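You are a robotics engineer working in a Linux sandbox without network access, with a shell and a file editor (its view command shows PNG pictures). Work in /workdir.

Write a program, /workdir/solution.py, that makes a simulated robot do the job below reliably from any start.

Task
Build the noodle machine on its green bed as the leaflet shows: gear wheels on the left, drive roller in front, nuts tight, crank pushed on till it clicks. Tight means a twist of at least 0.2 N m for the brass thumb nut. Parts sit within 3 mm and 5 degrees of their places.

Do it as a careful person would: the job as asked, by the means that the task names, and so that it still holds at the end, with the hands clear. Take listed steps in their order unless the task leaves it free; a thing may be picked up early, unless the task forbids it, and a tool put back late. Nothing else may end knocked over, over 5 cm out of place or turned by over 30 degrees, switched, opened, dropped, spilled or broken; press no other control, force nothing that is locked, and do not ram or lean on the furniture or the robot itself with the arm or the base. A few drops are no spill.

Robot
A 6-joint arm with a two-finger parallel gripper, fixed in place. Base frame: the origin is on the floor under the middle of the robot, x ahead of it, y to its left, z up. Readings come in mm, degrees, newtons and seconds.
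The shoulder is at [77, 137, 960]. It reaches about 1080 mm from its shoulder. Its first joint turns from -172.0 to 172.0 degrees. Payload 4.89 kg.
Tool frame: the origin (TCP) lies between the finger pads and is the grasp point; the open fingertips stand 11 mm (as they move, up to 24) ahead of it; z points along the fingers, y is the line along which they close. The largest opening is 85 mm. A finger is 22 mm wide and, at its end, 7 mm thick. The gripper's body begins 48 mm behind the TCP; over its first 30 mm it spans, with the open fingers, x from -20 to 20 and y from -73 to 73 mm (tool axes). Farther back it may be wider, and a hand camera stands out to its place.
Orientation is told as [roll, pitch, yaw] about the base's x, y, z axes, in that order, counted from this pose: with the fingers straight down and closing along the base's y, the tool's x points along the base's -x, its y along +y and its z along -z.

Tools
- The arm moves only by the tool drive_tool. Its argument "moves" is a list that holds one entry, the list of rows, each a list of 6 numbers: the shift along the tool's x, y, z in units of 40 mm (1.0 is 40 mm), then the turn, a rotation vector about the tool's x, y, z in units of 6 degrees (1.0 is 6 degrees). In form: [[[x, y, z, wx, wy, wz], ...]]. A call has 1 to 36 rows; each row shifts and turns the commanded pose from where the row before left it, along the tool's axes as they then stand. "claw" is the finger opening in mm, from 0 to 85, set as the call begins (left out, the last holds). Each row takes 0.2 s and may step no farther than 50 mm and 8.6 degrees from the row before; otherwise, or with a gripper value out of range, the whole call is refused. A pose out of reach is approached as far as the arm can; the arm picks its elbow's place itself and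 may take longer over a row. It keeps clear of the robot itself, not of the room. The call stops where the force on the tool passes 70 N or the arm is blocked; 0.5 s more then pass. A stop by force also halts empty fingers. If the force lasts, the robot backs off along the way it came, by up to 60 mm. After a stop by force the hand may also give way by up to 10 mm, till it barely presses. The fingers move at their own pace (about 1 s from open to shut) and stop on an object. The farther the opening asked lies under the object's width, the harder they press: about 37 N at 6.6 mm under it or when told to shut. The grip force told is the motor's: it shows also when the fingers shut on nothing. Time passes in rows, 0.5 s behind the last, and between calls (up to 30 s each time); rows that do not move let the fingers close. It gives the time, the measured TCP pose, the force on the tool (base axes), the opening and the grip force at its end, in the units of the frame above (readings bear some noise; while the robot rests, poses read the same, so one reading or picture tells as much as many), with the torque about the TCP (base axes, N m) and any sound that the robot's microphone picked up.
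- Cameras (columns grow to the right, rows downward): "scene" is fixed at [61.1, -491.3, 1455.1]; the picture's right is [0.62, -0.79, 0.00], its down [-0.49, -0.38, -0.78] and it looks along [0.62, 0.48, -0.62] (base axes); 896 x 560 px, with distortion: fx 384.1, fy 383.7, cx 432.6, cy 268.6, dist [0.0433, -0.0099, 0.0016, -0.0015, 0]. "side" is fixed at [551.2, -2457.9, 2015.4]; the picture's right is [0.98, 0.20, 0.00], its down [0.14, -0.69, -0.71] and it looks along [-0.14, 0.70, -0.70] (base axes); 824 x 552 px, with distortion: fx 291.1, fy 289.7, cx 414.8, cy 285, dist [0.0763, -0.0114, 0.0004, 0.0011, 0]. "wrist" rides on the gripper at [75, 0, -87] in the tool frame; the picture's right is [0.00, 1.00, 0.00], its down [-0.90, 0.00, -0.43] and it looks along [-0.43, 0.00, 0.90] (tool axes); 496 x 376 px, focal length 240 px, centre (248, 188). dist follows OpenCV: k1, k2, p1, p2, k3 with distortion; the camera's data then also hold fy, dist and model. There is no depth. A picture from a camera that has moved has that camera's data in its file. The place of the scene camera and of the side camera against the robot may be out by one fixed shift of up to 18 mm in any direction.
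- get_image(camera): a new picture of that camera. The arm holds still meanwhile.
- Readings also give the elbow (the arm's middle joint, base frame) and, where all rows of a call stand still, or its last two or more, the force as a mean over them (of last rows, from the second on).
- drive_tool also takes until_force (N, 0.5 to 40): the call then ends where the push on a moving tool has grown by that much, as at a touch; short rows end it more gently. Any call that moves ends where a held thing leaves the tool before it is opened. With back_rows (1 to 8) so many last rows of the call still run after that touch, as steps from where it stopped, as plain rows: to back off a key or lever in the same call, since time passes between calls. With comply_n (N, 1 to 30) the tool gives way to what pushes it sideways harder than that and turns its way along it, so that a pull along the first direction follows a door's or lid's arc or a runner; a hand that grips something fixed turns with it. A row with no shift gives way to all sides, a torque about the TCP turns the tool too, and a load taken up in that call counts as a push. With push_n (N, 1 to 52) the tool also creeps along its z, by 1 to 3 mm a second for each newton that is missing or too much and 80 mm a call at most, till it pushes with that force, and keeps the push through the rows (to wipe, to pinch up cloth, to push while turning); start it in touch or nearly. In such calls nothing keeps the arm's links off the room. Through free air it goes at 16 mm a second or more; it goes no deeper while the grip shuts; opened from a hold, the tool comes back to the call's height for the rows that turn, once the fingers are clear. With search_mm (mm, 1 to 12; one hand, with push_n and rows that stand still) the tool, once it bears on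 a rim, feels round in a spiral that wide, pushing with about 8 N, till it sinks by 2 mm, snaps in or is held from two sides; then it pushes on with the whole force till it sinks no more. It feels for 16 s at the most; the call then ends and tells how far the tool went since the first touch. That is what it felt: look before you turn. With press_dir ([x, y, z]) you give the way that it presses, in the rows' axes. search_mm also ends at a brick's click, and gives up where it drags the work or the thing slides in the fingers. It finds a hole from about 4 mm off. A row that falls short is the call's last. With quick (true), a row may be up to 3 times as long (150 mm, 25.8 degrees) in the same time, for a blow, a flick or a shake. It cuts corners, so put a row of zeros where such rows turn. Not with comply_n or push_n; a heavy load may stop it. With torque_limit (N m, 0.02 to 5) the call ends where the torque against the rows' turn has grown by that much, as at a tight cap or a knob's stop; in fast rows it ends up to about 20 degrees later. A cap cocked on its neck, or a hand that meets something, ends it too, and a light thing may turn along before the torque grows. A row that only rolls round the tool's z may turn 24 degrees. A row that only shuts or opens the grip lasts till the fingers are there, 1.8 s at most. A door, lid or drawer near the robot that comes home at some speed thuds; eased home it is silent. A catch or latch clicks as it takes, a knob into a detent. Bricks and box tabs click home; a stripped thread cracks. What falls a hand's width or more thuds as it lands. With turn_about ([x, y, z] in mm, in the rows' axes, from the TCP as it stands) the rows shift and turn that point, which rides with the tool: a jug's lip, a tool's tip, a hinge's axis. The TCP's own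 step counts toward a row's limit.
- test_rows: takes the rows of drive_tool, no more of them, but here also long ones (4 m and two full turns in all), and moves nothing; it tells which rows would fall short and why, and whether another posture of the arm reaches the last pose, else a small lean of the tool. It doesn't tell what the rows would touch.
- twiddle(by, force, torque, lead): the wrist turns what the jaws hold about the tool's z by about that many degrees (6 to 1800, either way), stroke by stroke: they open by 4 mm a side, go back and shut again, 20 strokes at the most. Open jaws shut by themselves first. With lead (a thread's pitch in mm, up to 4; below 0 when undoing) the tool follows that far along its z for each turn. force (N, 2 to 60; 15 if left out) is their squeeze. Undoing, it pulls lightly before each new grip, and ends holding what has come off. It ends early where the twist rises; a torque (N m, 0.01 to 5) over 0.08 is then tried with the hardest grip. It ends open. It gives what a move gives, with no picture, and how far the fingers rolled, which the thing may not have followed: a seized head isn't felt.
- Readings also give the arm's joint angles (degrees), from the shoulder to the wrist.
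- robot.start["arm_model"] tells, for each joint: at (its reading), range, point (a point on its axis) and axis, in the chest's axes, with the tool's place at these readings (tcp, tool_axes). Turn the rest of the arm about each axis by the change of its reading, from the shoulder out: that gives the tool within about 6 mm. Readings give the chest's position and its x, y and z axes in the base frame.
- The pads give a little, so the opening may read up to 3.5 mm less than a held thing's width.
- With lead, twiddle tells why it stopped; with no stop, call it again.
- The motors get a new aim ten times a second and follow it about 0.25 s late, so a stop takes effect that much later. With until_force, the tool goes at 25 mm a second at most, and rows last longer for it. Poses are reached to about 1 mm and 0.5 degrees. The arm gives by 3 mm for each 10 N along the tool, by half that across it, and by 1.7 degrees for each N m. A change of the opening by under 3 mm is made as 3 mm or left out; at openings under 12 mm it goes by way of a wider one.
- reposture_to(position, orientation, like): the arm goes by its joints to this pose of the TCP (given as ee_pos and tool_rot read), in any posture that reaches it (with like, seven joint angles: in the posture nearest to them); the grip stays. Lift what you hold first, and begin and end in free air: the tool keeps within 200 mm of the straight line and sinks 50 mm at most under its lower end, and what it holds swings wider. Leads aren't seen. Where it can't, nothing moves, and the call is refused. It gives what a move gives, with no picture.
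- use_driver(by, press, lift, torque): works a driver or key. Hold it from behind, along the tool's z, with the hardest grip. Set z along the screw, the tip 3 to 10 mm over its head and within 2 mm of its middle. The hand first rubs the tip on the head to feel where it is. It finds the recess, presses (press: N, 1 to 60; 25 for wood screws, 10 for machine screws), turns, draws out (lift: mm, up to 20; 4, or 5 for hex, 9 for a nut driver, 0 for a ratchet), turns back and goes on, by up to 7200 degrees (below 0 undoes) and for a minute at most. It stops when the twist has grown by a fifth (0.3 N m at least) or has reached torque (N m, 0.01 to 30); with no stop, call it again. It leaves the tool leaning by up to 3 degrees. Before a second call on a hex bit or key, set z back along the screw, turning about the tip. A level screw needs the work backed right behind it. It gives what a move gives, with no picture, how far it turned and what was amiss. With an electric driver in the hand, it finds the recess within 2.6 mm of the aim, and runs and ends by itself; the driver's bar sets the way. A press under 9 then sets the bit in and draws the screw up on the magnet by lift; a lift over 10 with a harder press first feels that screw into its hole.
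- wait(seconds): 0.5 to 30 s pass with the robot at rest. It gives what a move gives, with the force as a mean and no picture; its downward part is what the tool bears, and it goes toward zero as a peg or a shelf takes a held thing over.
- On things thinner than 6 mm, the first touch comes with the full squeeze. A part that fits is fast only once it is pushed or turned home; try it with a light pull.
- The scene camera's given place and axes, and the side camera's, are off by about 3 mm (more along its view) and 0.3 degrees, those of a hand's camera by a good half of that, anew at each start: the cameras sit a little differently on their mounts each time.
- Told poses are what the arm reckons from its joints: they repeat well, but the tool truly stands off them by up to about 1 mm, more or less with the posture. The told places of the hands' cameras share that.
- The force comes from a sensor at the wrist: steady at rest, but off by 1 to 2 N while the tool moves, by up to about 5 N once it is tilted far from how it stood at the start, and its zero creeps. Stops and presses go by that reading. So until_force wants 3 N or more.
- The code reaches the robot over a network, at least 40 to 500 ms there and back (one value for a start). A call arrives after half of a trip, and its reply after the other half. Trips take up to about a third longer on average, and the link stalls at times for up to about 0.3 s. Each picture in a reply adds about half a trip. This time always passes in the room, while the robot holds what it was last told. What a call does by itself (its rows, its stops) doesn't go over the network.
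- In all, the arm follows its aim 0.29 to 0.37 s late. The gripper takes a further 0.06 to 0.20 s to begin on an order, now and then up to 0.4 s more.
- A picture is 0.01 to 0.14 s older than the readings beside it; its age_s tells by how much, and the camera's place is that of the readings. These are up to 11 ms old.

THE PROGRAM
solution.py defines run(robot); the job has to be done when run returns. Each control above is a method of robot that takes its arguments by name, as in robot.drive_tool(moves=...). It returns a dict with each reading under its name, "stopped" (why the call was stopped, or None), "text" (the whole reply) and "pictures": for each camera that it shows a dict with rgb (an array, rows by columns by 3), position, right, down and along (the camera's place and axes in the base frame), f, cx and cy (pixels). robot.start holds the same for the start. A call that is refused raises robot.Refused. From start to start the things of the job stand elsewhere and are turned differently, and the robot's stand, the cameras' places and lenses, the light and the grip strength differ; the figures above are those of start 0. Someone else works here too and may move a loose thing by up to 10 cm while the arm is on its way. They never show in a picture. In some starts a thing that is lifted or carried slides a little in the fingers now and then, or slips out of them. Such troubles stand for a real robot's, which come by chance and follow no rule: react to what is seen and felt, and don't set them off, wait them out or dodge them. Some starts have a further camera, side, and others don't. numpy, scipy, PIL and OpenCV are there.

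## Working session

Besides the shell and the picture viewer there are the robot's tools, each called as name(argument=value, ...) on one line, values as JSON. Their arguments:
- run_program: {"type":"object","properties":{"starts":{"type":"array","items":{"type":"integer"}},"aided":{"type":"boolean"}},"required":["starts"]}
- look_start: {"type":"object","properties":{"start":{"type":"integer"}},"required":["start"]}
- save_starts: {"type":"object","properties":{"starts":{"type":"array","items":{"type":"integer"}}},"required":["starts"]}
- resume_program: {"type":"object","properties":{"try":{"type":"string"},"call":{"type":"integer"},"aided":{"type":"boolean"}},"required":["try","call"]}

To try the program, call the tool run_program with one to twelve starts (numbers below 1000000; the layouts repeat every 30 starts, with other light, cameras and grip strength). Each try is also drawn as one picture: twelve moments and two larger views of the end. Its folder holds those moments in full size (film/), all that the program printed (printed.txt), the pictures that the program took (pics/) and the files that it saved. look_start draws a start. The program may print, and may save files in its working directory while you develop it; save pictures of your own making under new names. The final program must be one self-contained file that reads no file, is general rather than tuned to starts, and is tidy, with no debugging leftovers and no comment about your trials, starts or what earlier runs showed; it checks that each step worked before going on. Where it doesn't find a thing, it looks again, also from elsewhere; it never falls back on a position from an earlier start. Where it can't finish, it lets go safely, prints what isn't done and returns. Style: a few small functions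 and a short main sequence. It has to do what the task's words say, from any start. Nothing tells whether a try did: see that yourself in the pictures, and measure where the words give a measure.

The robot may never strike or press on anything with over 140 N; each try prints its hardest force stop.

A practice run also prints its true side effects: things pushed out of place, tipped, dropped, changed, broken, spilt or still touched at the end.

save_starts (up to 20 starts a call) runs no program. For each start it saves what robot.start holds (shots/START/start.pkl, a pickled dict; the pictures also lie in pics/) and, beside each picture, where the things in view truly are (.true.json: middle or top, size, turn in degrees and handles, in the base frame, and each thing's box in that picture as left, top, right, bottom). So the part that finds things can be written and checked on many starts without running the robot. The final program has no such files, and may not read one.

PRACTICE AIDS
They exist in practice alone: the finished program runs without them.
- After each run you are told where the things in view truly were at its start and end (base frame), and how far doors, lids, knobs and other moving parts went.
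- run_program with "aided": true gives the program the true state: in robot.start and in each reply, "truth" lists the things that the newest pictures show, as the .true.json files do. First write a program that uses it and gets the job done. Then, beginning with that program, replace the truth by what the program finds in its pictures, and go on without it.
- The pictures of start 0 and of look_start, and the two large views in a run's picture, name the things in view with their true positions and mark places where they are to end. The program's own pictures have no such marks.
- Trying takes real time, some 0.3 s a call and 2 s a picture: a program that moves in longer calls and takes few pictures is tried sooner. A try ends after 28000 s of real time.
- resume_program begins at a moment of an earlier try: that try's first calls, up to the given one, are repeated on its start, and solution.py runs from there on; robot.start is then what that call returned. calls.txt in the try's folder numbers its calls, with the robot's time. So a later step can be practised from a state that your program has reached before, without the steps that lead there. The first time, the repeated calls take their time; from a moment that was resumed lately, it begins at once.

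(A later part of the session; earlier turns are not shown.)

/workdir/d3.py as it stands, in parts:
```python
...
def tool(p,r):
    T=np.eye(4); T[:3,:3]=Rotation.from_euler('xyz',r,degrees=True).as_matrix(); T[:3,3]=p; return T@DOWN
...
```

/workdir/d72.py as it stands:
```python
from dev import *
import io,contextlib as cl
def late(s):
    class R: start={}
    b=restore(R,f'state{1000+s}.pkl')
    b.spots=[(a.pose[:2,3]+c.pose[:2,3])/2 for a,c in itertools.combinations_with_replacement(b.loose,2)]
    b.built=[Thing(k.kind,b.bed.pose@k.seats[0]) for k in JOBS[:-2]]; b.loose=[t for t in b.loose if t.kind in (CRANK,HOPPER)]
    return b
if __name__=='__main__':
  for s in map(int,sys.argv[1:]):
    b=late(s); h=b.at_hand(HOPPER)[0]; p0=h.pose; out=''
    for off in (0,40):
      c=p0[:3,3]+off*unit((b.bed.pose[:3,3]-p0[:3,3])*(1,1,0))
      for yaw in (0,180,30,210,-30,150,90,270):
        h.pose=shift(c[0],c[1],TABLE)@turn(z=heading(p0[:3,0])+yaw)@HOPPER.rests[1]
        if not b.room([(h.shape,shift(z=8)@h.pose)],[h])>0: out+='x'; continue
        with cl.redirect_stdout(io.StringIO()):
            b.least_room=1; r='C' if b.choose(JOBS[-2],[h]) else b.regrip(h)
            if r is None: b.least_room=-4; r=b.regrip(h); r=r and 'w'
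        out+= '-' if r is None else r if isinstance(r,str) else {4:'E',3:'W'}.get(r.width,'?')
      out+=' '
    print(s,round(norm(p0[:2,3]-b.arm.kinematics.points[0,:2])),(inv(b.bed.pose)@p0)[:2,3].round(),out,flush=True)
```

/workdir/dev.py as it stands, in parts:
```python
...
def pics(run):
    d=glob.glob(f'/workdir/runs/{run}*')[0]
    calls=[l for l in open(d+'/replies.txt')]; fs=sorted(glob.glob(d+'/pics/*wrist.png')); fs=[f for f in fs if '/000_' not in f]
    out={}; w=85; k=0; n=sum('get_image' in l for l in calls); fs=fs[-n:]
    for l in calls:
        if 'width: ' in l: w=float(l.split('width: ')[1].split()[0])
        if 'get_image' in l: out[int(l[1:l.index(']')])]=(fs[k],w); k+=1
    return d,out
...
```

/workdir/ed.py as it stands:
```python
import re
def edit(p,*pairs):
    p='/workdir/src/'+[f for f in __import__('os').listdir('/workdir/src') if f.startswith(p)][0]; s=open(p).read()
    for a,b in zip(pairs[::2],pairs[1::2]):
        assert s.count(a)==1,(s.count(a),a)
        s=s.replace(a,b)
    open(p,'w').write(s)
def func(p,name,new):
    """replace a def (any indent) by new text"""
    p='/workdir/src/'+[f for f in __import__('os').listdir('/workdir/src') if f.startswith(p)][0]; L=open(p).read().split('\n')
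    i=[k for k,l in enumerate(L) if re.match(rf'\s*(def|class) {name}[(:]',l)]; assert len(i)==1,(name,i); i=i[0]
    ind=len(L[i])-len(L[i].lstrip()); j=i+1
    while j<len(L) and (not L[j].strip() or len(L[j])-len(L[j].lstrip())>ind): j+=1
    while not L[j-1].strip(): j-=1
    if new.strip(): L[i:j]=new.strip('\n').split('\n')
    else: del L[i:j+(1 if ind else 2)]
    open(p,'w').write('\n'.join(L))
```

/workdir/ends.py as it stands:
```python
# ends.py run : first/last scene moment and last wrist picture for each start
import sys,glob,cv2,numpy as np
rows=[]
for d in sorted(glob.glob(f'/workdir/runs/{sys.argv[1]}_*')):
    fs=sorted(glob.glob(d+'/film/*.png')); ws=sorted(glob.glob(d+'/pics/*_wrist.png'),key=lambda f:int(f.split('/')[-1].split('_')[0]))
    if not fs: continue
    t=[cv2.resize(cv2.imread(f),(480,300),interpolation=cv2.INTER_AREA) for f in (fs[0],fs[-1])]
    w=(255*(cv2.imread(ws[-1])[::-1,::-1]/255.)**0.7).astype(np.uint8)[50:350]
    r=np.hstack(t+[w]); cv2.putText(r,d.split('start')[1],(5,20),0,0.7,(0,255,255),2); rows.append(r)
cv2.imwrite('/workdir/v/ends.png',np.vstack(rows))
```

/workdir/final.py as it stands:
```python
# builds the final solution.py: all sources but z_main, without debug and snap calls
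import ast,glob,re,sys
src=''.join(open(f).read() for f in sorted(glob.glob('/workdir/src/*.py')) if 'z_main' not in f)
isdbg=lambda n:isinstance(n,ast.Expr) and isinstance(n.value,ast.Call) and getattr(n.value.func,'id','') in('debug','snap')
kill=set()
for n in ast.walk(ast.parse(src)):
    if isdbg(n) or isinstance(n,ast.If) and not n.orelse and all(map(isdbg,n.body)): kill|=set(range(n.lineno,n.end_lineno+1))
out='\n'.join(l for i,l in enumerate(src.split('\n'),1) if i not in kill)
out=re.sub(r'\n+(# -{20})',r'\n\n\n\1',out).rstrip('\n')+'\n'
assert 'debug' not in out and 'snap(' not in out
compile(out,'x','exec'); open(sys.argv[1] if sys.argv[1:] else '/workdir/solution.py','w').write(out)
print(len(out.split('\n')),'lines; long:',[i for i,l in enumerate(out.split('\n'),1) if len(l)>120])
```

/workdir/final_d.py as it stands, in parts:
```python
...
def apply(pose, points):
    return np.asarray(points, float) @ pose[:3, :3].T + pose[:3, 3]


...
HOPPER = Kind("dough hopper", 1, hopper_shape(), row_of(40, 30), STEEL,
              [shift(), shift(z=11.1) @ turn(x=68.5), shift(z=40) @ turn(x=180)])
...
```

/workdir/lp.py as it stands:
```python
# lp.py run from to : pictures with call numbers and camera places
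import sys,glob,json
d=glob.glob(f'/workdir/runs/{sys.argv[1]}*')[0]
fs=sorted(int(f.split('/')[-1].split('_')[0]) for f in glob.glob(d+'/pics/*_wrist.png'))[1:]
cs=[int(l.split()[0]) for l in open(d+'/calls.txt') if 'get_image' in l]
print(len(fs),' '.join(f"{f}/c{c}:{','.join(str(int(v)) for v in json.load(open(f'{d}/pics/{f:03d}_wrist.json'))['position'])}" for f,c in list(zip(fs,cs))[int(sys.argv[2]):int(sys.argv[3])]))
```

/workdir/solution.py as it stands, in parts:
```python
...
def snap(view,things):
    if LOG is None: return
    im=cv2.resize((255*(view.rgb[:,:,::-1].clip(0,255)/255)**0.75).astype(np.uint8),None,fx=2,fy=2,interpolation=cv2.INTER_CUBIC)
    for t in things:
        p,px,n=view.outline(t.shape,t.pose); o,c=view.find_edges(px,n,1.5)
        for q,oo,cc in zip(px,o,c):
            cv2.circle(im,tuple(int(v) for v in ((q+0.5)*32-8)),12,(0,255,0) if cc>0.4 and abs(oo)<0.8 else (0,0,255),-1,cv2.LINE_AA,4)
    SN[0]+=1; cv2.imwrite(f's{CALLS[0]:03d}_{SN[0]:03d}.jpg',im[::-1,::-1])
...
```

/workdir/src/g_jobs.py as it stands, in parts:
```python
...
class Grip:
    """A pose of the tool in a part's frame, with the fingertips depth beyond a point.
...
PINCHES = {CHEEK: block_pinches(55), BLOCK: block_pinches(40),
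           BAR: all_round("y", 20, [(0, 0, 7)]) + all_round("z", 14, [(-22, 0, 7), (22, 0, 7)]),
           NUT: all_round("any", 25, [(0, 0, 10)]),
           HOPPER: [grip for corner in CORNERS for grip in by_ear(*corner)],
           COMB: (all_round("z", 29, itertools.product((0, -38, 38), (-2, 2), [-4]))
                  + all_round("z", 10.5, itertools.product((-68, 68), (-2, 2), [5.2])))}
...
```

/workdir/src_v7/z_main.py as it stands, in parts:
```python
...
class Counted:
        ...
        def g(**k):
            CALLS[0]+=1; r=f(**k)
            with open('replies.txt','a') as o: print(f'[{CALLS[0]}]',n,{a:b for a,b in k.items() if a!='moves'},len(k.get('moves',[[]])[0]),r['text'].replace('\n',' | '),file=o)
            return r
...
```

```bash
cd /workdir && python3 - <<'E'
from dev import *
d,P=pics('043_start121')
cv2.imwrite('v/a.png',np.hstack([cv2.imread(P[c][0])[::-1,::-1] for c in (504,568,589)]))
from ed import *
func('g_','by_ear','''
def by_ear(end, side):
    """Grips on the faces of a fallen hopper's ear, clear of its body and with that in the camera's view."""
    return [Grip((70 * end, 6 * side, 2), 4, 90 - 90 * end, -lean, -90 * side * end,
                 spare=10 + tilt / 10, depth=8 - abs(lean) / 12 - tilt / 20, tilt=-tilt * side * end)
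            for lean, tilt in itertools.product(range(-12, 61, 12), range(0, 31, 5))]
''')
E
python3 -c "
from dev import *
print({tuple(np.sign(apply(inv(g.tool),(0,0,20))[:1])) for g in PINCHES[HOPPER]}, [ (g.tool[:3,3],g.tool[:3,2]) for g in by_ear(-1,1)[-7:-6]+by_ear(1,-1)[-7:-6]])"
python3 d72.py 0 1 2 3 > o1.txt 2>&1 & python3 d72.py 25 26 28 29 > o2.txt 2>&1; wait; cat o1.txt o2.txt
```

```text
{(np.float64(1.0),)} [(array([-88.18,  16.5 ,   2.  ]), array([ 0.87, -0.5 , -0.  ])), (array([ 88.18, -16.5 ,   2.  ]), array([-0.87,  0.5 , -0.  ]))]
0 1018 [-259.  310.] ECECECCE ECECECCE 
1 935 [-261.  327.] ECECECEC ECECECEC 
2 1007 [-256.  308.] ECECECEE ECECECCC 
3 1063 [-253.  368.] -CECEC-- ECEC-C-- 
25 960 [-264.  235.] ECCCECCE ECCCECCE 
26 922 [-225.  338.] ECECECxx xCxCxCxx 
28 1046 [-265.  289.] EECEECCw CwCEECCE 
29 868 [-229.  215.] CCCCECCE CCCCxCCE 
```

View /workdir/v/a.png

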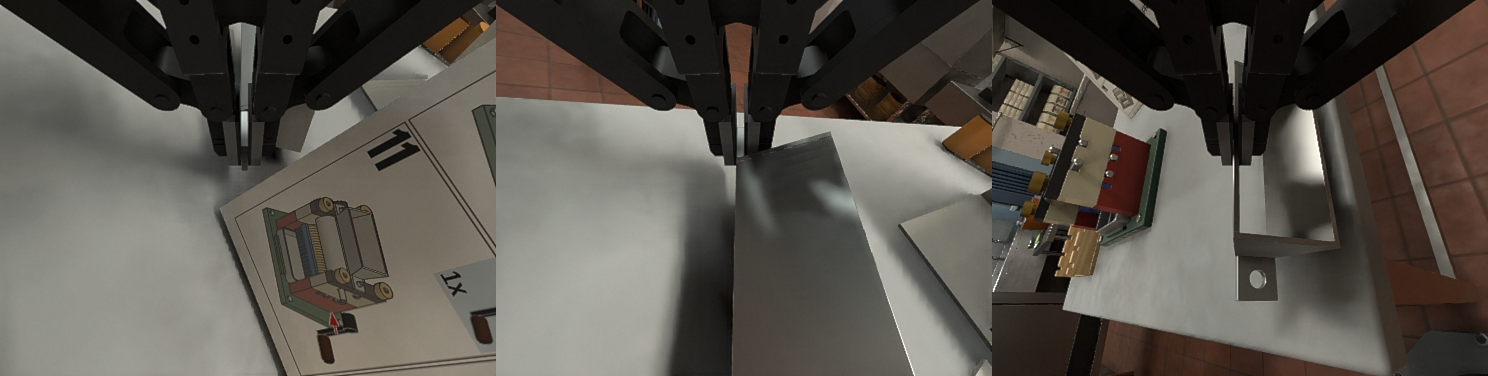

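```bash
cd /workdir && python3 final.py && cp solution.py final_e.py && rm -rf src_v8 && cp -r src src_v8 && grep -c "debug\|snap(" solution.py; python3 -c "import solution"; rm -rf runs/044_start123/*.jpg; df -h /workdir | tail -1; ps aux | grep -c "d7[0-9].py"
```

```text
1784 lines; long: []
0
/dev/vda        252G  3.7G   78G   5% /
0
```

run_program(starts=[125,126,127,128,129])

```text
start 125: the program ran to its end; ended at 1658 s after 429 calls; force stops 0; side effects: none; picture: runs/045_start125/film.png
truly, at the start (base frame, mm): flour pan middle [778.0, -321.0, 751.0], turned -37.0 degrees; side cheek middle [576.0, -158.0, 768.0], turned -133.0 degrees; bearing block middle [398.0, -367.0, 760.0], turned 155.0 degrees; top bar middle [702.0, -404.0, 752.0], turned -46.0 degrees; side cheek middle [514.0, -357.0, 768.0], turned -49.0 degrees; bearing block middle [474.0, -171.0, 760.0], turned 72.0 degrees; top bar middle [634.0, -472.0, 752.0], turned -47.0 degrees; noodle comb middle [695.0, 6.0, 773.0], turned -134.0 degrees; noodle comb middle [718.0, -16.0, 773.0], turned -134.0 degrees; grooved roller middle [750.0, -40.0, 780.0], turned -44.0 degrees; grooved roller middle [782.0, -71.0, 780.0], turned -44.0 degrees; long drive roller middle [813.0, -111.0, 780.0], turned -44.0 degrees; short smooth roller middle [857.0, -142.0, 780.0], turned -44.0 degrees; dough hopper middle [1027.0, -287.0, 760.0], turned -85.0 degrees; brass thumb nut middle [304.0, -397.0, 748.0], turned -136.0 degrees; brass thumb nut middle [382.0, -453.0, 748.0], turned -113.0 degrees
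truly, at the end (base frame, mm): flour pan middle [625.0, -244.0, 765.0], turned 45.0 degrees; side cheek middle [579.0, -290.0, 781.0], turned 135.0 degrees; bearing block middle [672.0, -197.0, 829.0], turned 135.0 degrees; top bar middle [579.0, -291.0, 861.0], turned -45.0 degrees; side cheek middle [672.0, -197.0, 781.0], turned -45.0 degrees; bearing block middle [578.0, -291.0, 829.0], turned 135.0 degrees; top bar middle [672.0, -197.0, 861.0], turned -44.0 degrees; noodle comb middle [648.0, -265.0, 793.0], turned -135.0 degrees; noodle comb middle [604.0, -221.0, 793.0], turned -135.0 degrees; grooved roller middle [639.0, -250.0, 803.0], turned -45.0 degrees; grooved roller middle [619.0, -232.0, 803.0], turned -45.0 degrees; long drive roller middle [610.0, -233.0, 843.0], turned 135.0 degrees; short smooth roller middle [641.0, -255.0, 843.0], turned -45.0 degrees; dough hopper middle [626.0, -244.0, 883.0], turned 45.0 degrees; brass thumb nut middle [612.0, -323.0, 871.0], turned 153.0 degrees; brass thumb nut middle [705.0, -230.0, 871.0], turned -177.0 degrees

start 126: the program ran to its end; ended at 1613 s after 415 calls; force stops 0; side effects: none; picture: runs/045_start126/film.png
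truly, at the start (base frame, mm): flour pan middle [687.0, -213.0, 751.0], turned -139.0 degrees; side cheek middle [409.0, -169.0, 768.0], turned 92.0 degrees; bearing block middle [465.0, -31.0, 760.0], turned -129.0 degrees; top bar middle [606.0, -357.0, 752.0], turned 32.0 degrees; side cheek middle [563.0, -247.0, 768.0], turned -54.0 degrees; bearing block middle [520.0, -300.0, 760.0], turned -47.0 degrees; top bar middle [466.0, -310.0, 752.0], turned -45.0 degrees; noodle comb middle [731.0, 157.0, 773.0], turned -142.0 degrees; noodle comb middle [751.0, 132.0, 773.0], turned -142.0 degrees; grooved roller middle [778.0, 104.0, 780.0], turned -52.0 degrees; grooved roller middle [806.0, 69.0, 780.0], turned -52.0 degrees; long drive roller middle [830.0, 24.0, 780.0], turned -52.0 degrees; short smooth roller middle [870.0, -12.0, 780.0], turned -52.0 degrees; dough hopper middle [1020.0, -130.0, 760.0], turned -174.0 degrees; brass thumb nut middle [306.0, -243.0, 748.0], turned -161.0 degrees; brass thumb nut middle [355.0, -276.0, 748.0], turned -146.0 degrees
truly, at the end (base frame, mm): flour pan middle [590.0, -67.0, 765.0], turned -135.0 degrees; side cheek middle [637.0, -20.0, 781.0], turned 135.0 degrees; bearing block middle [544.0, -114.0, 829.0], turned -45.0 degrees; top bar middle [638.0, -20.0, 861.0], turned -45.0 degrees; side cheek middle [543.0, -114.0, 781.0], turned -45.0 degrees; bearing block middle [638.0, -20.0, 829.0], turned -45.0 degrees; top bar middle [544.0, -114.0, 861.0], turned -45.0 degrees; noodle comb middle [612.0, -88.0, 793.0], turned -135.0 degrees; noodle comb middle [569.0, -44.0, 793.0], turned -135.0 degrees; grooved roller middle [603.0, -73.0, 803.0], turned -45.0 degrees; grooved roller middle [584.0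, -54.0, 803.0], turned -45.0 degrees; long drive roller middle [575.0, -56.0, 843.0], turned 135.0 degrees; short smooth roller middle [607.0, -77.0, 843.0], turned -45.0 degrees; dough hopper middle [591.0, -67.0, 883.0], turned -135.0 degrees; brass thumb nut middle [670.0, -53.0, 871.0], turned 134.0 degrees; brass thumb nut middle [576.0, -146.0, 871.0], turned 140.0 degrees
Setback with the left bearing block: a part has slipped out of the fingers.

start 127: the program ran to its end; ended at 1828 s after 447 calls; force stops 0; side effects: none; picture: runs/045_start127/film.png
truly, at the start (base frame, mm): flour pan middle [737.0, -167.0, 751.0], turned -53.0 degrees; side cheek middle [424.0, -121.0, 768.0], turned 138.0 degrees; bearing block middle [467.0, 12.0, 760.0], turned -146.0 degrees; top bar middle [407.0, -181.0, 752.0], turned -41.0 degrees; side cheek middle [657.0, -250.0, 768.0], turned -56.0 degrees; bearing block middle [550.0, -238.0, 760.0], turned -37.0 degrees; top bar middle [537.0, -295.0, 752.0], turned -49.0 degrees; noodle comb middle [740.0, 242.0, 773.0], turned -147.0 degrees; noodle comb middle [758.0, 215.0, 773.0], turned -147.0 degrees; grooved roller middle [783.0, 185.0, 780.0], turned -57.0 degrees; grooved roller middle [807.0, 147.0, 780.0], turned -57.0 degrees; long drive roller middle [828.0, 100.0, 780.0], turned -57.0 degrees; short smooth roller middle [864.0, 61.0, 780.0], turned -57.0 degrees; dough hopper middle [944.0, 6.0, 760.0], turned -133.0 degrees; brass thumb nut middle [355.0, -201.0, 748.0], turned -127.0 degrees; brass thumb nut middle [377.0, -252.0, 748.0], turned -151.0 degrees
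truly, at the end (base frame, mm): flour pan middle [625.0, -32.0, 765.0], turned 45.0 degrees; side cheek middle [673.0, 15.0, 781.0], turned 135.0 degrees; bearing block middle [673.0, 15.0, 829.0], turned 135.0 degrees; top bar middle [673.0, 15.0, 861.0], turned -45.0 degrees; side cheek middle [579.0, -78.0, 781.0], turned -45.0 degrees; bearing block middle [579.0, -79.0, 829.0], turned -45.0 degrees; top bar middle [579.0, -79.0, 861.0], turned -45.0 degrees; noodle comb middle [648.0, -53.0, 793.0], turned -136.0 degrees; noodle comb middle [604.0, -9.0, 793.0], turned -135.0 degrees; grooved roller middle [639.0, -37.0, 803.0], turned -45.0 degrees; grooved roller middle [619.0, -19.0, 803.0], turned -45.0 degrees; long drive roller middle [610.0, -21.0, 843.0], turned 135.0 degrees; short smooth roller middle [643.0, -41.0, 843.0], turned -45.0 degrees; dough hopper middle [626.0, -32.0, 883.0], turned -135.0 degrees; brass thumb nut middle [640.0, 47.0, 871.0], turned 165.0 degrees; brass thumb nut middle [547.0, -46.0, 871.0], turned 135.0 degrees
Setback with the flour pan: the fingers did not close on the flour pan.

start 128: the program ran to its end; ended at 1666 s after 433 calls; force stops 0; side effects: none; picture: runs/045_start128/film.png
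truly, at the start (base frame, mm): flour pan middle [627.0, 220.0, 751.0], turned -175.0 degrees; side cheek middle [349.0, 79.0, 768.0], turned -1.0 degrees; bearing block middle [405.0, 31.0, 760.0], turned -3.0 degrees; top bar middle [412.0, -32.0, 752.0], turned -172.0 degrees; side cheek middle [549.0, 61.0, 768.0], turned -4.0 degrees; bearing block middle [558.0, -27.0, 760.0], turned 2.0 degrees; top bar middle [677.0, 18.0, 752.0], turned -97.0 degrees; noodle comb middle [412.0, 479.0, 773.0], turned -105.0 degrees; noodle comb middle [443.0, 471.0, 773.0], turned -105.0 degrees; grooved roller middle [482.0, 465.0, 780.0], turned -15.0 degrees; grooved roller middle [526.0, 453.0, 780.0], turned -15.0 degrees; long drive roller middle [572.0, 432.0, 780.0], turned -15.0 degrees; short smooth roller middle [625.0, 427.0, 780.0], turned -15.0 degrees; dough hopper middle [770.0, 477.0, 760.0], turned 71.0 degrees; brass thumb nut middle [393.0, -91.0, 748.0], turned -96.0 degrees; brass thumb nut middle [441.0, -83.0, 748.0], turned -74.0 degrees
truly, at the end (base frame, mm): flour pan middle [465.0, 219.0, 765.0], turned -90.0 degrees; side cheek middle [464.0, 286.0, 781.0], turned 0.0 degrees; bearing block middle [465.0, 154.0, 829.0], turned 0.0 degrees; top bar middle [466.0, 154.0, 861.0], turned -180.0 degrees; side cheek middle [464.0, 155.0, 781.0], turned 0.0 degrees; bearing block middle [465.0, 286.0, 829.0], turned 0.0 degrees; top bar middle [465.0, 286.0, 861.0], turned 0.0 degrees; noodle comb middle [495.0, 220.0, 793.0], turned -90.0 degrees; noodle comb middle [433.0, 220.0, 793.0], turned -90.0 degrees; grooved roller middle [478.0, 224.0, 803.0], turned 0.0 degrees; grooved roller middle [451.0, 224.0, 803.0], turned 0.0 degrees;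 long drive roller middle [446.0, 217.0, 843.0], turned 180.0 degrees; short smooth roller middle [483.0, 225.0, 843.0], turned 0.0 degrees; dough hopper middle [465.0, 221.0, 883.0], turned 90.0 degrees; brass thumb nut middle [419.0, 286.0, 871.0], turned -122.0 degrees; brass thumb nut middle [419.0, 154.0, 871.0], turned -90.0 degrees

start 129: the program ran to its end; ended at 2025 s after 475 calls; force stops 0; side effects: none; picture: runs/045_start129/film.png
truly, at the start (base frame, mm): flour pan middle [828.0, -203.0, 751.0], turned -47.0 degrees; side cheek middle [548.0, -81.0, 768.0], turned -134.0 degrees; bearing block middle [548.0, -217.0, 760.0], turned -38.0 degrees; top bar middle [474.0, -208.0, 752.0], turned -48.0 degrees; side cheek middle [694.0, -262.0, 768.0], turned 146.0 degrees; bearing block middle [657.0, -337.0, 760.0], turned -37.0 degrees; top bar middle [611.0, -367.0, 752.0], turned -53.0 degrees; noodle comb middle [771.0, 110.0, 773.0], turned -128.0 degrees; noodle comb middle [796.0, 90.0, 773.0], turned -128.0 degrees; grooved roller middle [829.0, 70.0, 780.0], turned -38.0 degrees; grooved roller middle [865.0, 42.0, 780.0], turned -38.0 degrees; long drive roller middle [899.0, 4.0, 780.0], turned -38.0 degrees; short smooth roller middle [946.0, -22.0, 780.0], turned -38.0 degrees; dough hopper middle [1064.0, -101.0, 760.0], turned -130.0 degrees; brass thumb nut middle [423.0, -278.0, 748.0], turned 29.0 degrees; brass thumb nut middle [482.0, -286.0, 748.0], turned -125.0 degrees
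truly, at the end (base frame, mm): flour pan middle [697.0, -102.0, 765.0], turned 45.0 degrees; side cheek middle [649.0, -149.0, 781.0], turned 135.0 degrees; bearing block middle [651.0, -149.0, 829.0], turned -45.0 degrees; top bar middle [744.0, -56.0, 861.0], turned -45.0 degrees; side cheek middle [743.0, -55.0, 781.0], turned 135.0 degrees; bearing block middle [743.0, -56.0, 829.0], turned -46.0 degrees; top bar middle [650.0, -150.0, 861.0], turned 135.0 degrees; noodle comb middle [718.0, -123.0, 793.0], turned -135.0 degrees; noodle comb middle [674.0, -80.0, 793.0], turned -135.0 degrees; grooved roller middle [709.0, -108.0, 803.0], turned -45.0 degrees; grooved roller middle [690.0, -89.0, 803.0], turned -45.0 degrees; long drive roller middle [681.0, -92.0, 843.0], turned 135.0 degrees; short smooth roller middle [713.0, -112.0, 843.0], turned -45.0 degrees; dough hopper middle [698.0, -103.0, 883.0], turned -135.0 degrees; brass thumb nut middle [617.0, -117.0, 871.0], turned -45.0 degrees; brass thumb nut middle [711.0, -23.0, 871.0], turned 177.0 degrees
Setback with the left top bar: a part has slipped out of the fingers.
Setback with the front left thumb nut: a part has slipped out of the fingers.
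```

```bash
cd /workdir && cmp solution.py final_e.py && echo same && ls runs | tail -7 && python3 ends.py 045
```

```text
same
043_start121
044_start123
045_start125
045_start126
045_start127
045_start128
045_start129
```

View /workdir/v/ends.png

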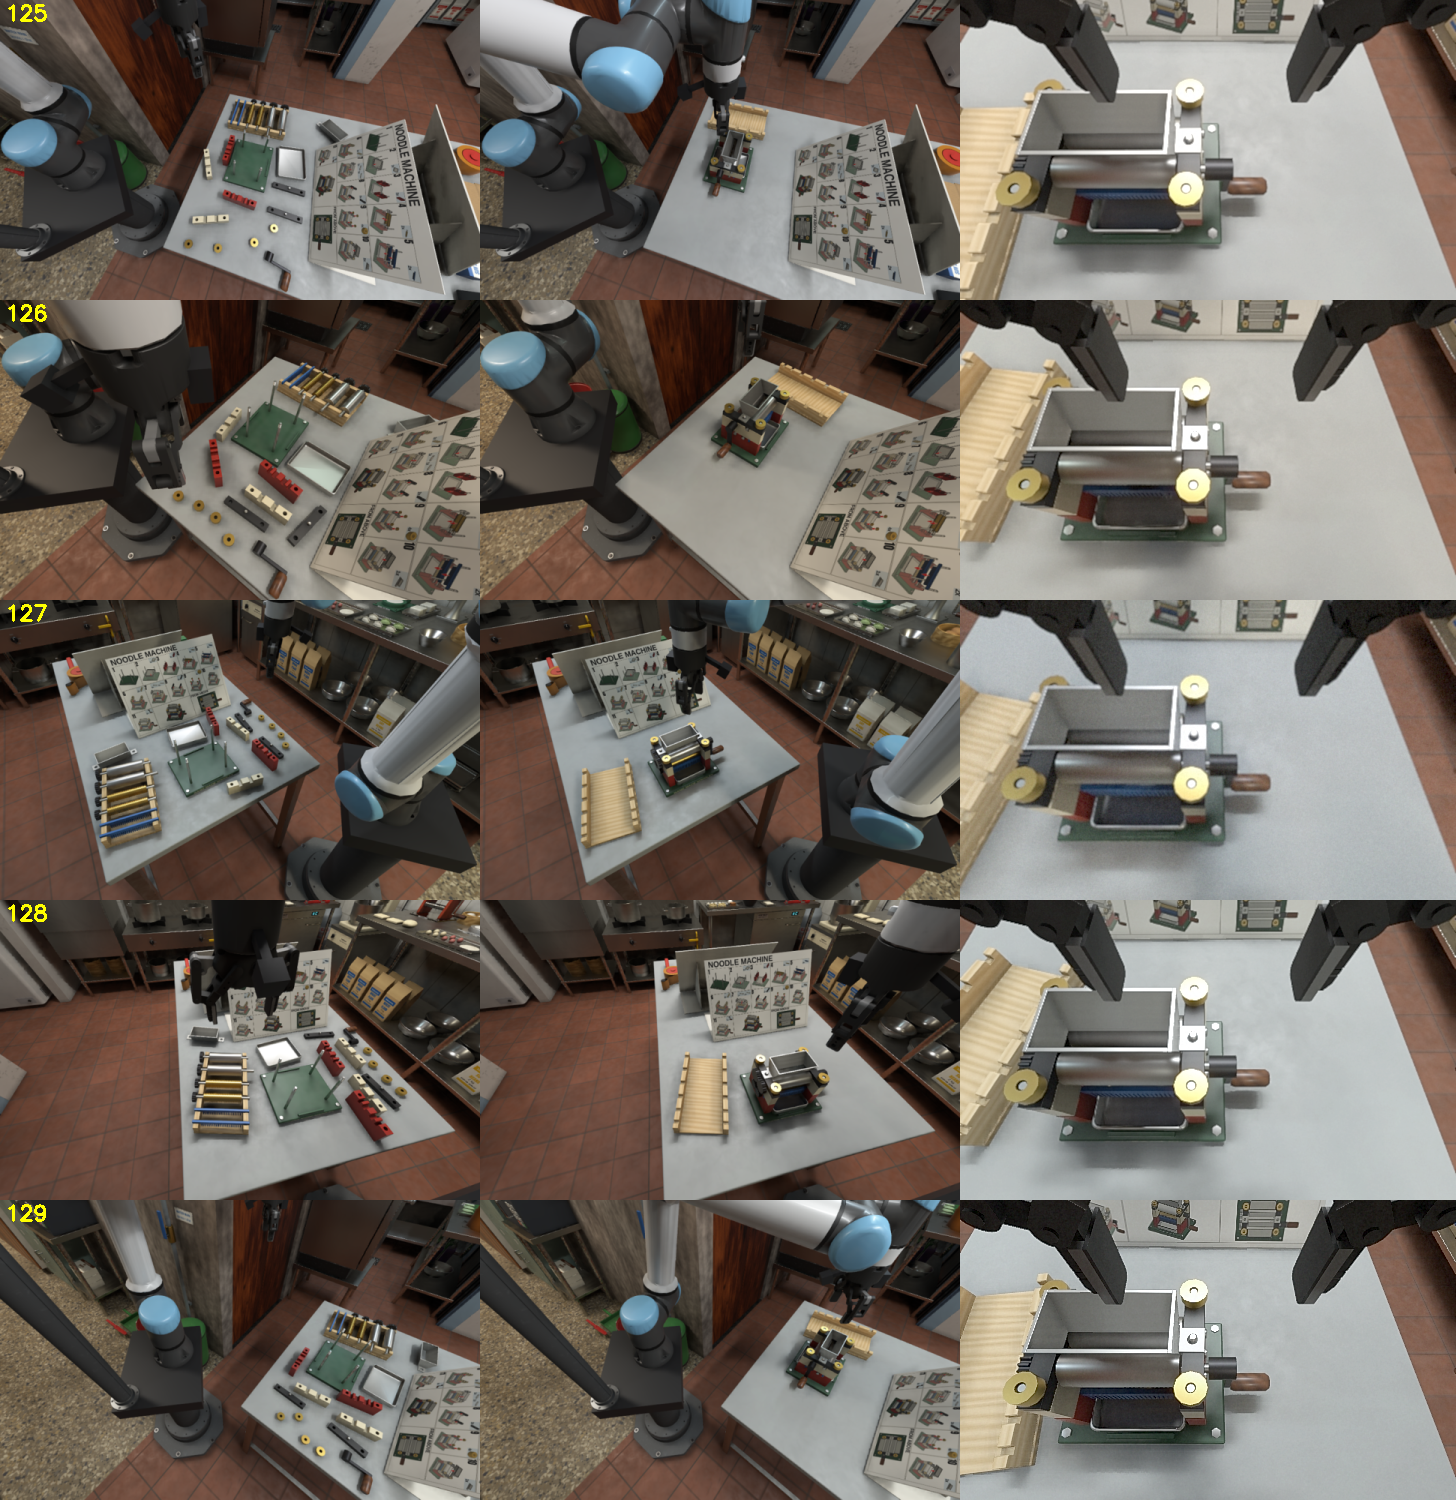

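run_program(starts=[130,131,132,133,134])

```text
start 130: the program ran to its end; ended at 3068 s after 720 calls; force stops 0; side effects: nm nut3 on the floor; picture: runs/046_start130/film.png
truly, at the start (base frame, mm): flour pan middle [690.0, -265.0, 751.0], turned -44.0 degrees; side cheek middle [325.0, -191.0, 768.0], turned -128.0 degrees; bearing block middle [392.0, -286.0, 760.0], turned -53.0 degrees; top bar middle [358.0, -341.0, 752.0], turned -51.0 degrees; side cheek middle [434.0, -251.0, 768.0], turned -53.0 degrees; bearing block middle [521.0, -375.0, 760.0], turned 17.0 degrees; top bar middle [461.0, -442.0, 752.0], turned -46.0 degrees; noodle comb middle [630.0, 32.0, 773.0], turned -116.0 degrees; noodle comb middle [658.0, 18.0, 773.0], turned -116.0 degrees; grooved roller middle [696.0, 5.0, 780.0], turned -26.0 degrees; grooved roller middle [736.0, -14.0, 780.0], turned -26.0 degrees; long drive roller middle [777.0, -44.0, 780.0], turned -26.0 degrees; short smooth roller middle [829.0, -59.0, 780.0], turned -26.0 degrees; dough hopper middle [896.0, -191.0, 760.0], turned -133.0 degrees; brass thumb nut middle [247.0, -285.0, 748.0], turned -136.0 degrees; brass thumb nut middle [283.0, -357.0, 748.0], turned -55.0 degrees
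truly, at the end (base frame, mm): flour pan middle [556.0, -173.0, 765.0], turned 45.0 degrees; side cheek middle [602.0, -126.0, 781.0], turned -45.0 degrees; bearing block middle [509.0, -220.0, 829.0], turned -45.0 degrees; top bar middle [509.0, -220.0, 861.0], turned -45.0 degrees; side cheek middle [508.0, -220.0, 781.0], turned -45.0 degrees; bearing block middle [603.0, -127.0, 829.0], turned -45.0 degrees; top bar middle [602.0, -127.0, 861.0], turned -45.0 degrees; noodle comb middle [578.0, -194.0, 793.0], turned -135.0 degrees; noodle comb middle [534.0, -150.0, 793.0], turned -135.0 degrees; grooved roller middle [568.0, -180.0, 803.0], turned -45.0 degrees; grooved roller middle [550.0, -160.0, 803.0], turned -45.0 degrees; long drive roller middle [540.0, -163.0, 843.0], turned -45.0 degrees; short smooth roller middle [572.0, -183.0, 843.0], turned -45.0 degrees; dough hopper middle [896.0, -191.0, 760.0], turned -133.0 degrees; brass thumb nut middle [634.0, -159.0, 871.0], turned 154.0 degrees; brass thumb nut middle [541.0, -252.0, 871.0], turned -129.0 degrees
Setback with the right top bar: a part has slipped out of the fingers.
Setback with the right top bar: the fingers did not close on the top bar.
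Setback with the front right thumb nut: a part has slipped out of the fingers.
Setback with the front left thumb nut: a brass thumb nut is not to be found.
Setback with the front left thumb nut: a brass thumb nut is not to be found.
Setback with the front left thumb nut: a brass thumb nut is not to be found.
Setback with the front left thumb nut: a brass thumb nut is not to be found.
Setback with the front left thumb nut: a brass thumb nut is not to be found.
Setback with the front left thumb nut: a brass thumb nut is not to be found.
Setback with the front left thumb nut: a brass thumb nut is not to be found.
Setback with the front left thumb nut: a brass thumb nut is not to be found.
Setback with the front left thumb nut: a brass thumb nut is not to be found.
Setback with the front left thumb nut: a brass thumb nut is not to be found.
Setback with the front left thumb nut: a brass thumb nut is not to be found.
Stopped, as a brass thumb nut is not to be found. Not done: front left thumb nut, dough hopper, crank.

start 131: the program ran to its end; ended at 1781 s after 513 calls; force stops 0; side effects: none; picture: runs/046_start131/film.png
truly, at the start (base frame, mm): flour pan middle [616.0, 288.0, 751.0], turned -167.0 degrees; side cheek middle [315.0, 308.0, 768.0], turned -75.0 degrees; bearing block middle [315.0, -30.0, 760.0], turned -111.0 degrees; top bar middle [441.0, 2.0, 752.0], turned -3.0 degrees; side cheek middle [627.0, 134.0, 768.0], turned -3.0 degrees; bearing block middle [313.0, 165.0, 760.0], turned 72.0 degrees; top bar middle [476.0, 68.0, 752.0], turned 1.0 degrees; noodle comb middle [368.0, 541.0, 773.0], turned -90.0 degrees; noodle comb middle [400.0, 540.0, 773.0], turned -90.0 degrees; grooved roller middle [439.0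, 545.0, 780.0], turned 0.0 degrees; grooved roller middle [484.0, 545.0, 780.0], turned 0.0 degrees; long drive roller middle [534.0, 536.0, 780.0], turned 0.0 degrees; short smooth roller middle [587.0, 545.0, 780.0], turned 0.0 degrees; dough hopper middle [815.0, 508.0, 760.0], turned -167.0 degrees; brass thumb nut middle [393.0, -46.0, 748.0], turned -76.0 degrees; brass thumb nut middle [452.0, -57.0, 748.0], turned -103.0 degrees
truly, at the end (base frame, mm): flour pan middle [465.0, 271.0, 765.0], turned -90.0 degrees; side cheek middle [464.0, 337.0, 781.0], turned -180.0 degrees; bearing block middle [466.0, 205.0, 829.0], turned 0.0 degrees; top bar middle [465.0, 204.0, 861.0], turned 0.0 degrees; side cheek middle [465.0, 205.0, 781.0], turned 0.0 degrees; bearing block middle [465.0, 336.0, 829.0], turned 0.0 degrees; top bar middle [465.0, 336.0, 861.0], turned 0.0 degrees; noodle comb middle [496.0, 270.0, 793.0], turned -90.0 degrees; noodle comb middle [433.0, 271.0, 793.0], turned -90.0 degrees; grooved roller middle [478.0, 275.0, 803.0], turned 0.0 degrees; grooved roller middle [451.0, 275.0, 803.0], turned 0.0 degrees; long drive roller middle [446.0, 267.0, 843.0], turned -180.0 degrees; short smooth roller middle [483.0, 275.0, 843.0], turned 0.0 degrees; dough hopper middle [466.0, 271.0, 883.0], turned -90.0 degrees; brass thumb nut middle [511.0, 204.0, 871.0], turned -93.0 degrees; brass thumb nut middle [511.0, 336.0, 871.0], turned -138.0 degrees
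Setback with the front noodle comb: there is no free grip on the noodle comb.

start 132: the program ran to its end; ended at 1890 s after 471 calls; force stops 0; side effects: none; picture: runs/046_start132/film.png
truly, at the start (base frame, mm): flour pan middle [762.0, -268.0, 751.0], turned 126.0 degrees; side cheek middle [444.0, -348.0, 768.0], turned -71.0 degrees; bearing block middle [411.0, -168.0, 760.0], turned 38.0 degrees; top bar middle [478.0, -238.0, 752.0], turned 145.0 degrees; side cheek middle [593.0, -378.0, 768.0], turned 153.0 degrees; bearing block middle [678.0, -354.0, 760.0], turned -53.0 degrees; top bar middle [564.0, -434.0, 752.0], turned -48.0 degrees; noodle comb middle [732.0, 80.0, 773.0], turned -144.0 degrees; noodle comb middle [751.0, 54.0, 773.0], turned -144.0 degrees; grooved roller middle [778.0, 25.0, 780.0], turned -54.0 degrees; grooved roller middle [804.0, -11.0, 780.0], turned -54.0 degrees; long drive roller middle [827.0, -57.0, 780.0], turned -54.0 degrees; short smooth roller middle [865.0, -94.0, 780.0], turned -54.0 degrees; dough hopper middle [1037.0, -161.0, 760.0], turned 121.0 degrees; brass thumb nut middle [312.0, -321.0, 748.0], turned -164.0 degrees; brass thumb nut middle [364.0, -251.0, 748.0], turned -127.0 degrees
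truly, at the end (base frame, mm): flour pan middle [626.0, -173.0, 765.0], turned -134.0 degrees; side cheek middle [579.0, -219.0, 781.0], turned -45.0 degrees; bearing block middle [673.0, -126.0, 829.0], turned -45.0 degrees; top bar middle [672.0, -127.0, 861.0], turned 135.0 degrees; side cheek middle [672.0, -126.0, 781.0], turned 135.0 degrees; bearing block middle [579.0, -220.0, 829.0], turned -45.0 degrees; top bar middle [579.0, -221.0, 861.0], turned -45.0 degrees; noodle comb middle [604.0, -151.0, 793.0], turned -135.0 degrees; noodle comb middle [647.0, -195.0, 793.0], turned -135.0 degrees; grooved roller middle [639.0, -178.0, 803.0], turned -45.0 degrees; grooved roller middle [619.0, -160.0, 803.0], turned -45.0 degrees; long drive roller middle [610.0, -163.0, 843.0], turned 135.0 degrees; short smooth roller middle [642.0, -183.0, 843.0], turned -45.0 degrees; dough hopper middle [626.0, -173.0, 883.0], turned -134.0 degrees; brass thumb nut middle [705.0, -159.0, 871.0], turned 136.0 degrees; brass thumb nut middle [547.0, -187.0, 871.0], turned 167.0 degrees
Setback with the back noodle comb: a part has slipped out of the fingers.
Setback with the left top bar: the fingers did not close on the top bar.

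start 133: the program ran to its end; ended at 1688 s after 417 calls; force stops 0; side effects: none; picture: runs/046_start133/film.png
truly, at the start (base frame, mm): flour pan middle [626.0, 319.0, 751.0], turned 159.0 degrees; side cheek middle [333.0, 292.0, 768.0], turned -50.0 degrees; bearing block middle [397.0, 118.0, 760.0], turned -53.0 degrees; top bar middle [308.0, 67.0, 752.0], turned -71.0 degrees; side cheek middle [592.0, 181.0, 768.0], turned -173.0 degrees; bearing block middle [629.0, 123.0, 760.0], turned -175.0 degrees; top bar middle [544.0, 72.0, 752.0], turned -1.0 degrees; noodle comb middle [413.0, 550.0, 773.0], turned -95.0 degrees; noodle comb middle [445.0, 547.0, 773.0], turned -95.0 degrees; grooved roller middle [484.0, 548.0, 780.0], turned -5.0 degrees; grooved roller middle [529.0, 544.0, 780.0], turned -5.0 degrees; long drive roller middle [578.0, 531.0, 780.0], turned -5.0 degrees; short smooth roller middle [631.0, 535.0, 780.0], turned -5.0 degrees; dough hopper middle [785.0, 543.0, 760.0], turned 178.0 degrees; brass thumb nut middle [371.0, 28.0, 748.0], turned 111.0 degrees; brass thumb nut middle [389.0, -22.0, 748.0], turned -90.0 degrees
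truly, at the end (base frame, mm): flour pan middle [465.0, 319.0, 765.0], turned -90.0 degrees; side cheek middle [465.0, 254.0, 781.0], turned 0.0 degrees; bearing block middle [466.0, 254.0, 829.0], turned 0.0 degrees; top bar middle [466.0, 254.0, 861.0], turned 0.0 degrees; side cheek middle [464.0, 387.0, 781.0], turned -180.0 degrees; bearing block middle [466.0, 386.0, 829.0], turned -180.0 degrees; top bar middle [466.0, 387.0, 861.0], turned 0.0 degrees; noodle comb middle [495.0, 318.0, 793.0], turned -90.0 degrees; noodle comb middle [434.0, 320.0, 793.0], turned -90.0 degrees; grooved roller middle [478.0, 324.0, 803.0], turned 0.0 degrees; grooved roller middle [451.0, 324.0, 803.0], turned 0.0 degrees; long drive roller middle [447.0, 317.0, 843.0], turned -180.0 degrees; short smooth roller middle [484.0, 325.0, 843.0], turned 0.0 degrees; dough hopper middle [466.0, 320.0, 883.0], turned 90.0 degrees; brass thumb nut middle [419.0, 254.0, 871.0], turned 84.0 degrees; brass thumb nut middle [511.0, 386.0, 871.0], turned -108.0 degrees

start 134: the program ran to its end; ended at 1728 s after 423 calls; force stops 0; side effects: none; picture: runs/046_start134/film.png
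truly, at the start (base frame, mm): flour pan middle [721.0, -174.0, 751.0], turned -48.0 degrees; side cheek middle [555.0, -278.0, 768.0], turned -37.0 degrees; bearing block middle [430.0, -202.0, 760.0], turned -42.0 degrees; top bar middle [287.0, -169.0, 752.0], turned -156.0 degrees; side cheek middle [444.0, -18.0, 768.0], turned -119.0 degrees; bearing block middle [647.0, -261.0, 760.0], turned 120.0 degrees; top bar middle [526.0, -360.0, 752.0], turned -42.0 degrees; noodle comb middle [670.0, 129.0, 773.0], turned -124.0 degrees; noodle comb middle [697.0, 111.0, 773.0], turned -124.0 degrees; grooved roller middle [731.0, 92.0, 780.0], turned -34.0 degrees; grooved roller middle [769.0, 67.0, 780.0], turned -34.0 degrees; long drive roller middle [805.0, 32.0, 780.0], turned -34.0 degrees; short smooth roller middle [854.0, 9.0, 780.0], turned -34.0 degrees; dough hopper middle [937.0, -100.0, 760.0], turned -50.0 degrees; brass thumb nut middle [447.0, -283.0, 748.0], turned -137.0 degrees; brass thumb nut middle [362.0, -225.0, 748.0], turned -151.0 degrees
truly, at the end (base frame, mm): flour pan middle [590.0, -68.0, 765.0], turned 45.0 degrees; side cheek middle [543.0, -113.0, 781.0], turned -45.0 degrees; bearing block middle [544.0, -115.0, 829.0], turned -44.0 degrees; top bar middle [637.0, -21.0, 861.0], turned 135.0 degrees; side cheek middle [636.0, -20.0, 781.0], turned 135.0 degrees; bearing block middle [638.0, -21.0, 829.0], turned 136.0 degrees; top bar middle [544.0, -115.0, 861.0], turned -45.0 degrees; noodle comb middle [612.0, -88.0, 793.0], turned -135.0 degrees; noodle comb middle [568.0, -44.0, 793.0], turned -135.0 degrees; grooved roller middle [603.0, -73.0, 803.0], turned -45.0 degrees; grooved roller middle [584.0, -54.0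, 803.0], turned -45.0 degrees; long drive roller middle [575.0, -57.0, 843.0], turned 135.0 degrees; short smooth roller middle [607.0, -77.0, 843.0], turned -45.0 degrees; dough hopper middle [591.0, -67.0, 883.0], turned 45.0 degrees; brass thumb nut middle [670.0, -53.0, 871.0], turned 156.0 degrees; brass thumb nut middle [576.0, -146.0, 871.0], turned 131.0 degrees
Setback with the flour pan: a part has slipped out of the fingers.
```

```bash
cd /workdir && python3 ends.py 046 && python3 lp.py 046_start130 84 135; python3 lp.py 046_start131 34 75
```

```text
269 339/c295:581,-107,1081 346/c301:562,-140,979 350/c304:561,-140,974 353/c307:580,-106,974 356/c310:586,-102,974 360/c313:311,-467,963 365/c318:311,-469,867 368/c321:438,-312,1026 370/c323:347,-329,1027 372/c325:316,-418,1026 374/c327:438,-426,912 377/c329:385,-432,911 379/c331:364,-481,912 381/c333:265,-402,962 386/c338:266,-401,867 388/c340:422,-135,1002 395/c347:424,-135,1081 397/c349:409,-218,1080 402/c353:408,-158,983 408/c358:407,-157,978 412/c361:429,-128,974 415/c364:434,-125,975 418/c367:207,-355,962 423/c372:208,-356,866 426/c374:489,-199,1002 432/c380:489,-199,1080 437/c384:474,-218,980 441/c388:475,-217,978 446/c392:501,-187,973 449/c395:506,-186,974 452/c398:222,-409,860 457/c403:295,-434,794 460/c406:258,-312,948 468/c414:319,-228,1103 470/c416:200,-232,1102 472/c418:144,-335,1102 474/c420:224,-262,1067 477/c422:396,-156,1067 479/c424:580,-20,1066 481/c426:731,-126,1066 483/c428:839,-189,1067 485/c430:560,-307,1066 487/c432:379,-417,1066 489/c434:203,-219,910 491/c436:150,-214,913 493/c438:116,-256,913 496/c441:834,-169,943 498/c443:802,-184,944 501/c445:813,-273,908 503/c447:344,-248,1064 505/c449:243,-217,1064
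145 133/c109:368,464,997 138/c114:367,465,903 141/c116:495,208,941 148/c123:497,195,1017 151/c125:565,244,1017 153/c127:389,284,1065 155/c129:429,185,1064 158/c131:534,171,1065 160/c133:499,184,1044 165/c138:497,172,951 168/c140:497,160,936 175/c147:496,196,1015 178/c149:565,244,1017 181/c152:425,350,1064 183/c154:391,249,1065 186/c156:461,170,1064 188/c158:495,204,1026 193/c163:495,219,932 195/c165:496,232,941 203/c172:494,195,1018 205/c174:565,244,1017 208/c176:412,313,1027 210/c178:416,221,1027 212/c180:497,176,1027 214/c182:496,185,1044 219/c187:494,172,950 222/c189:496,158,935 228/c195:495,195,1017 230/c197:565,244,1017 233/c199:401,465,999 238/c204:400,464,903 240/c206:434,209,941 248/c213:434,195,1016 250/c215:504,243,1016 253/c218:325,318,1103 255/c220:337,200,1103 258/c222:446,151,1103 260/c224:442,195,1016 262/c226:506,251,1016 264/c228:329,275,1065 266/c230:374,180,1065
```

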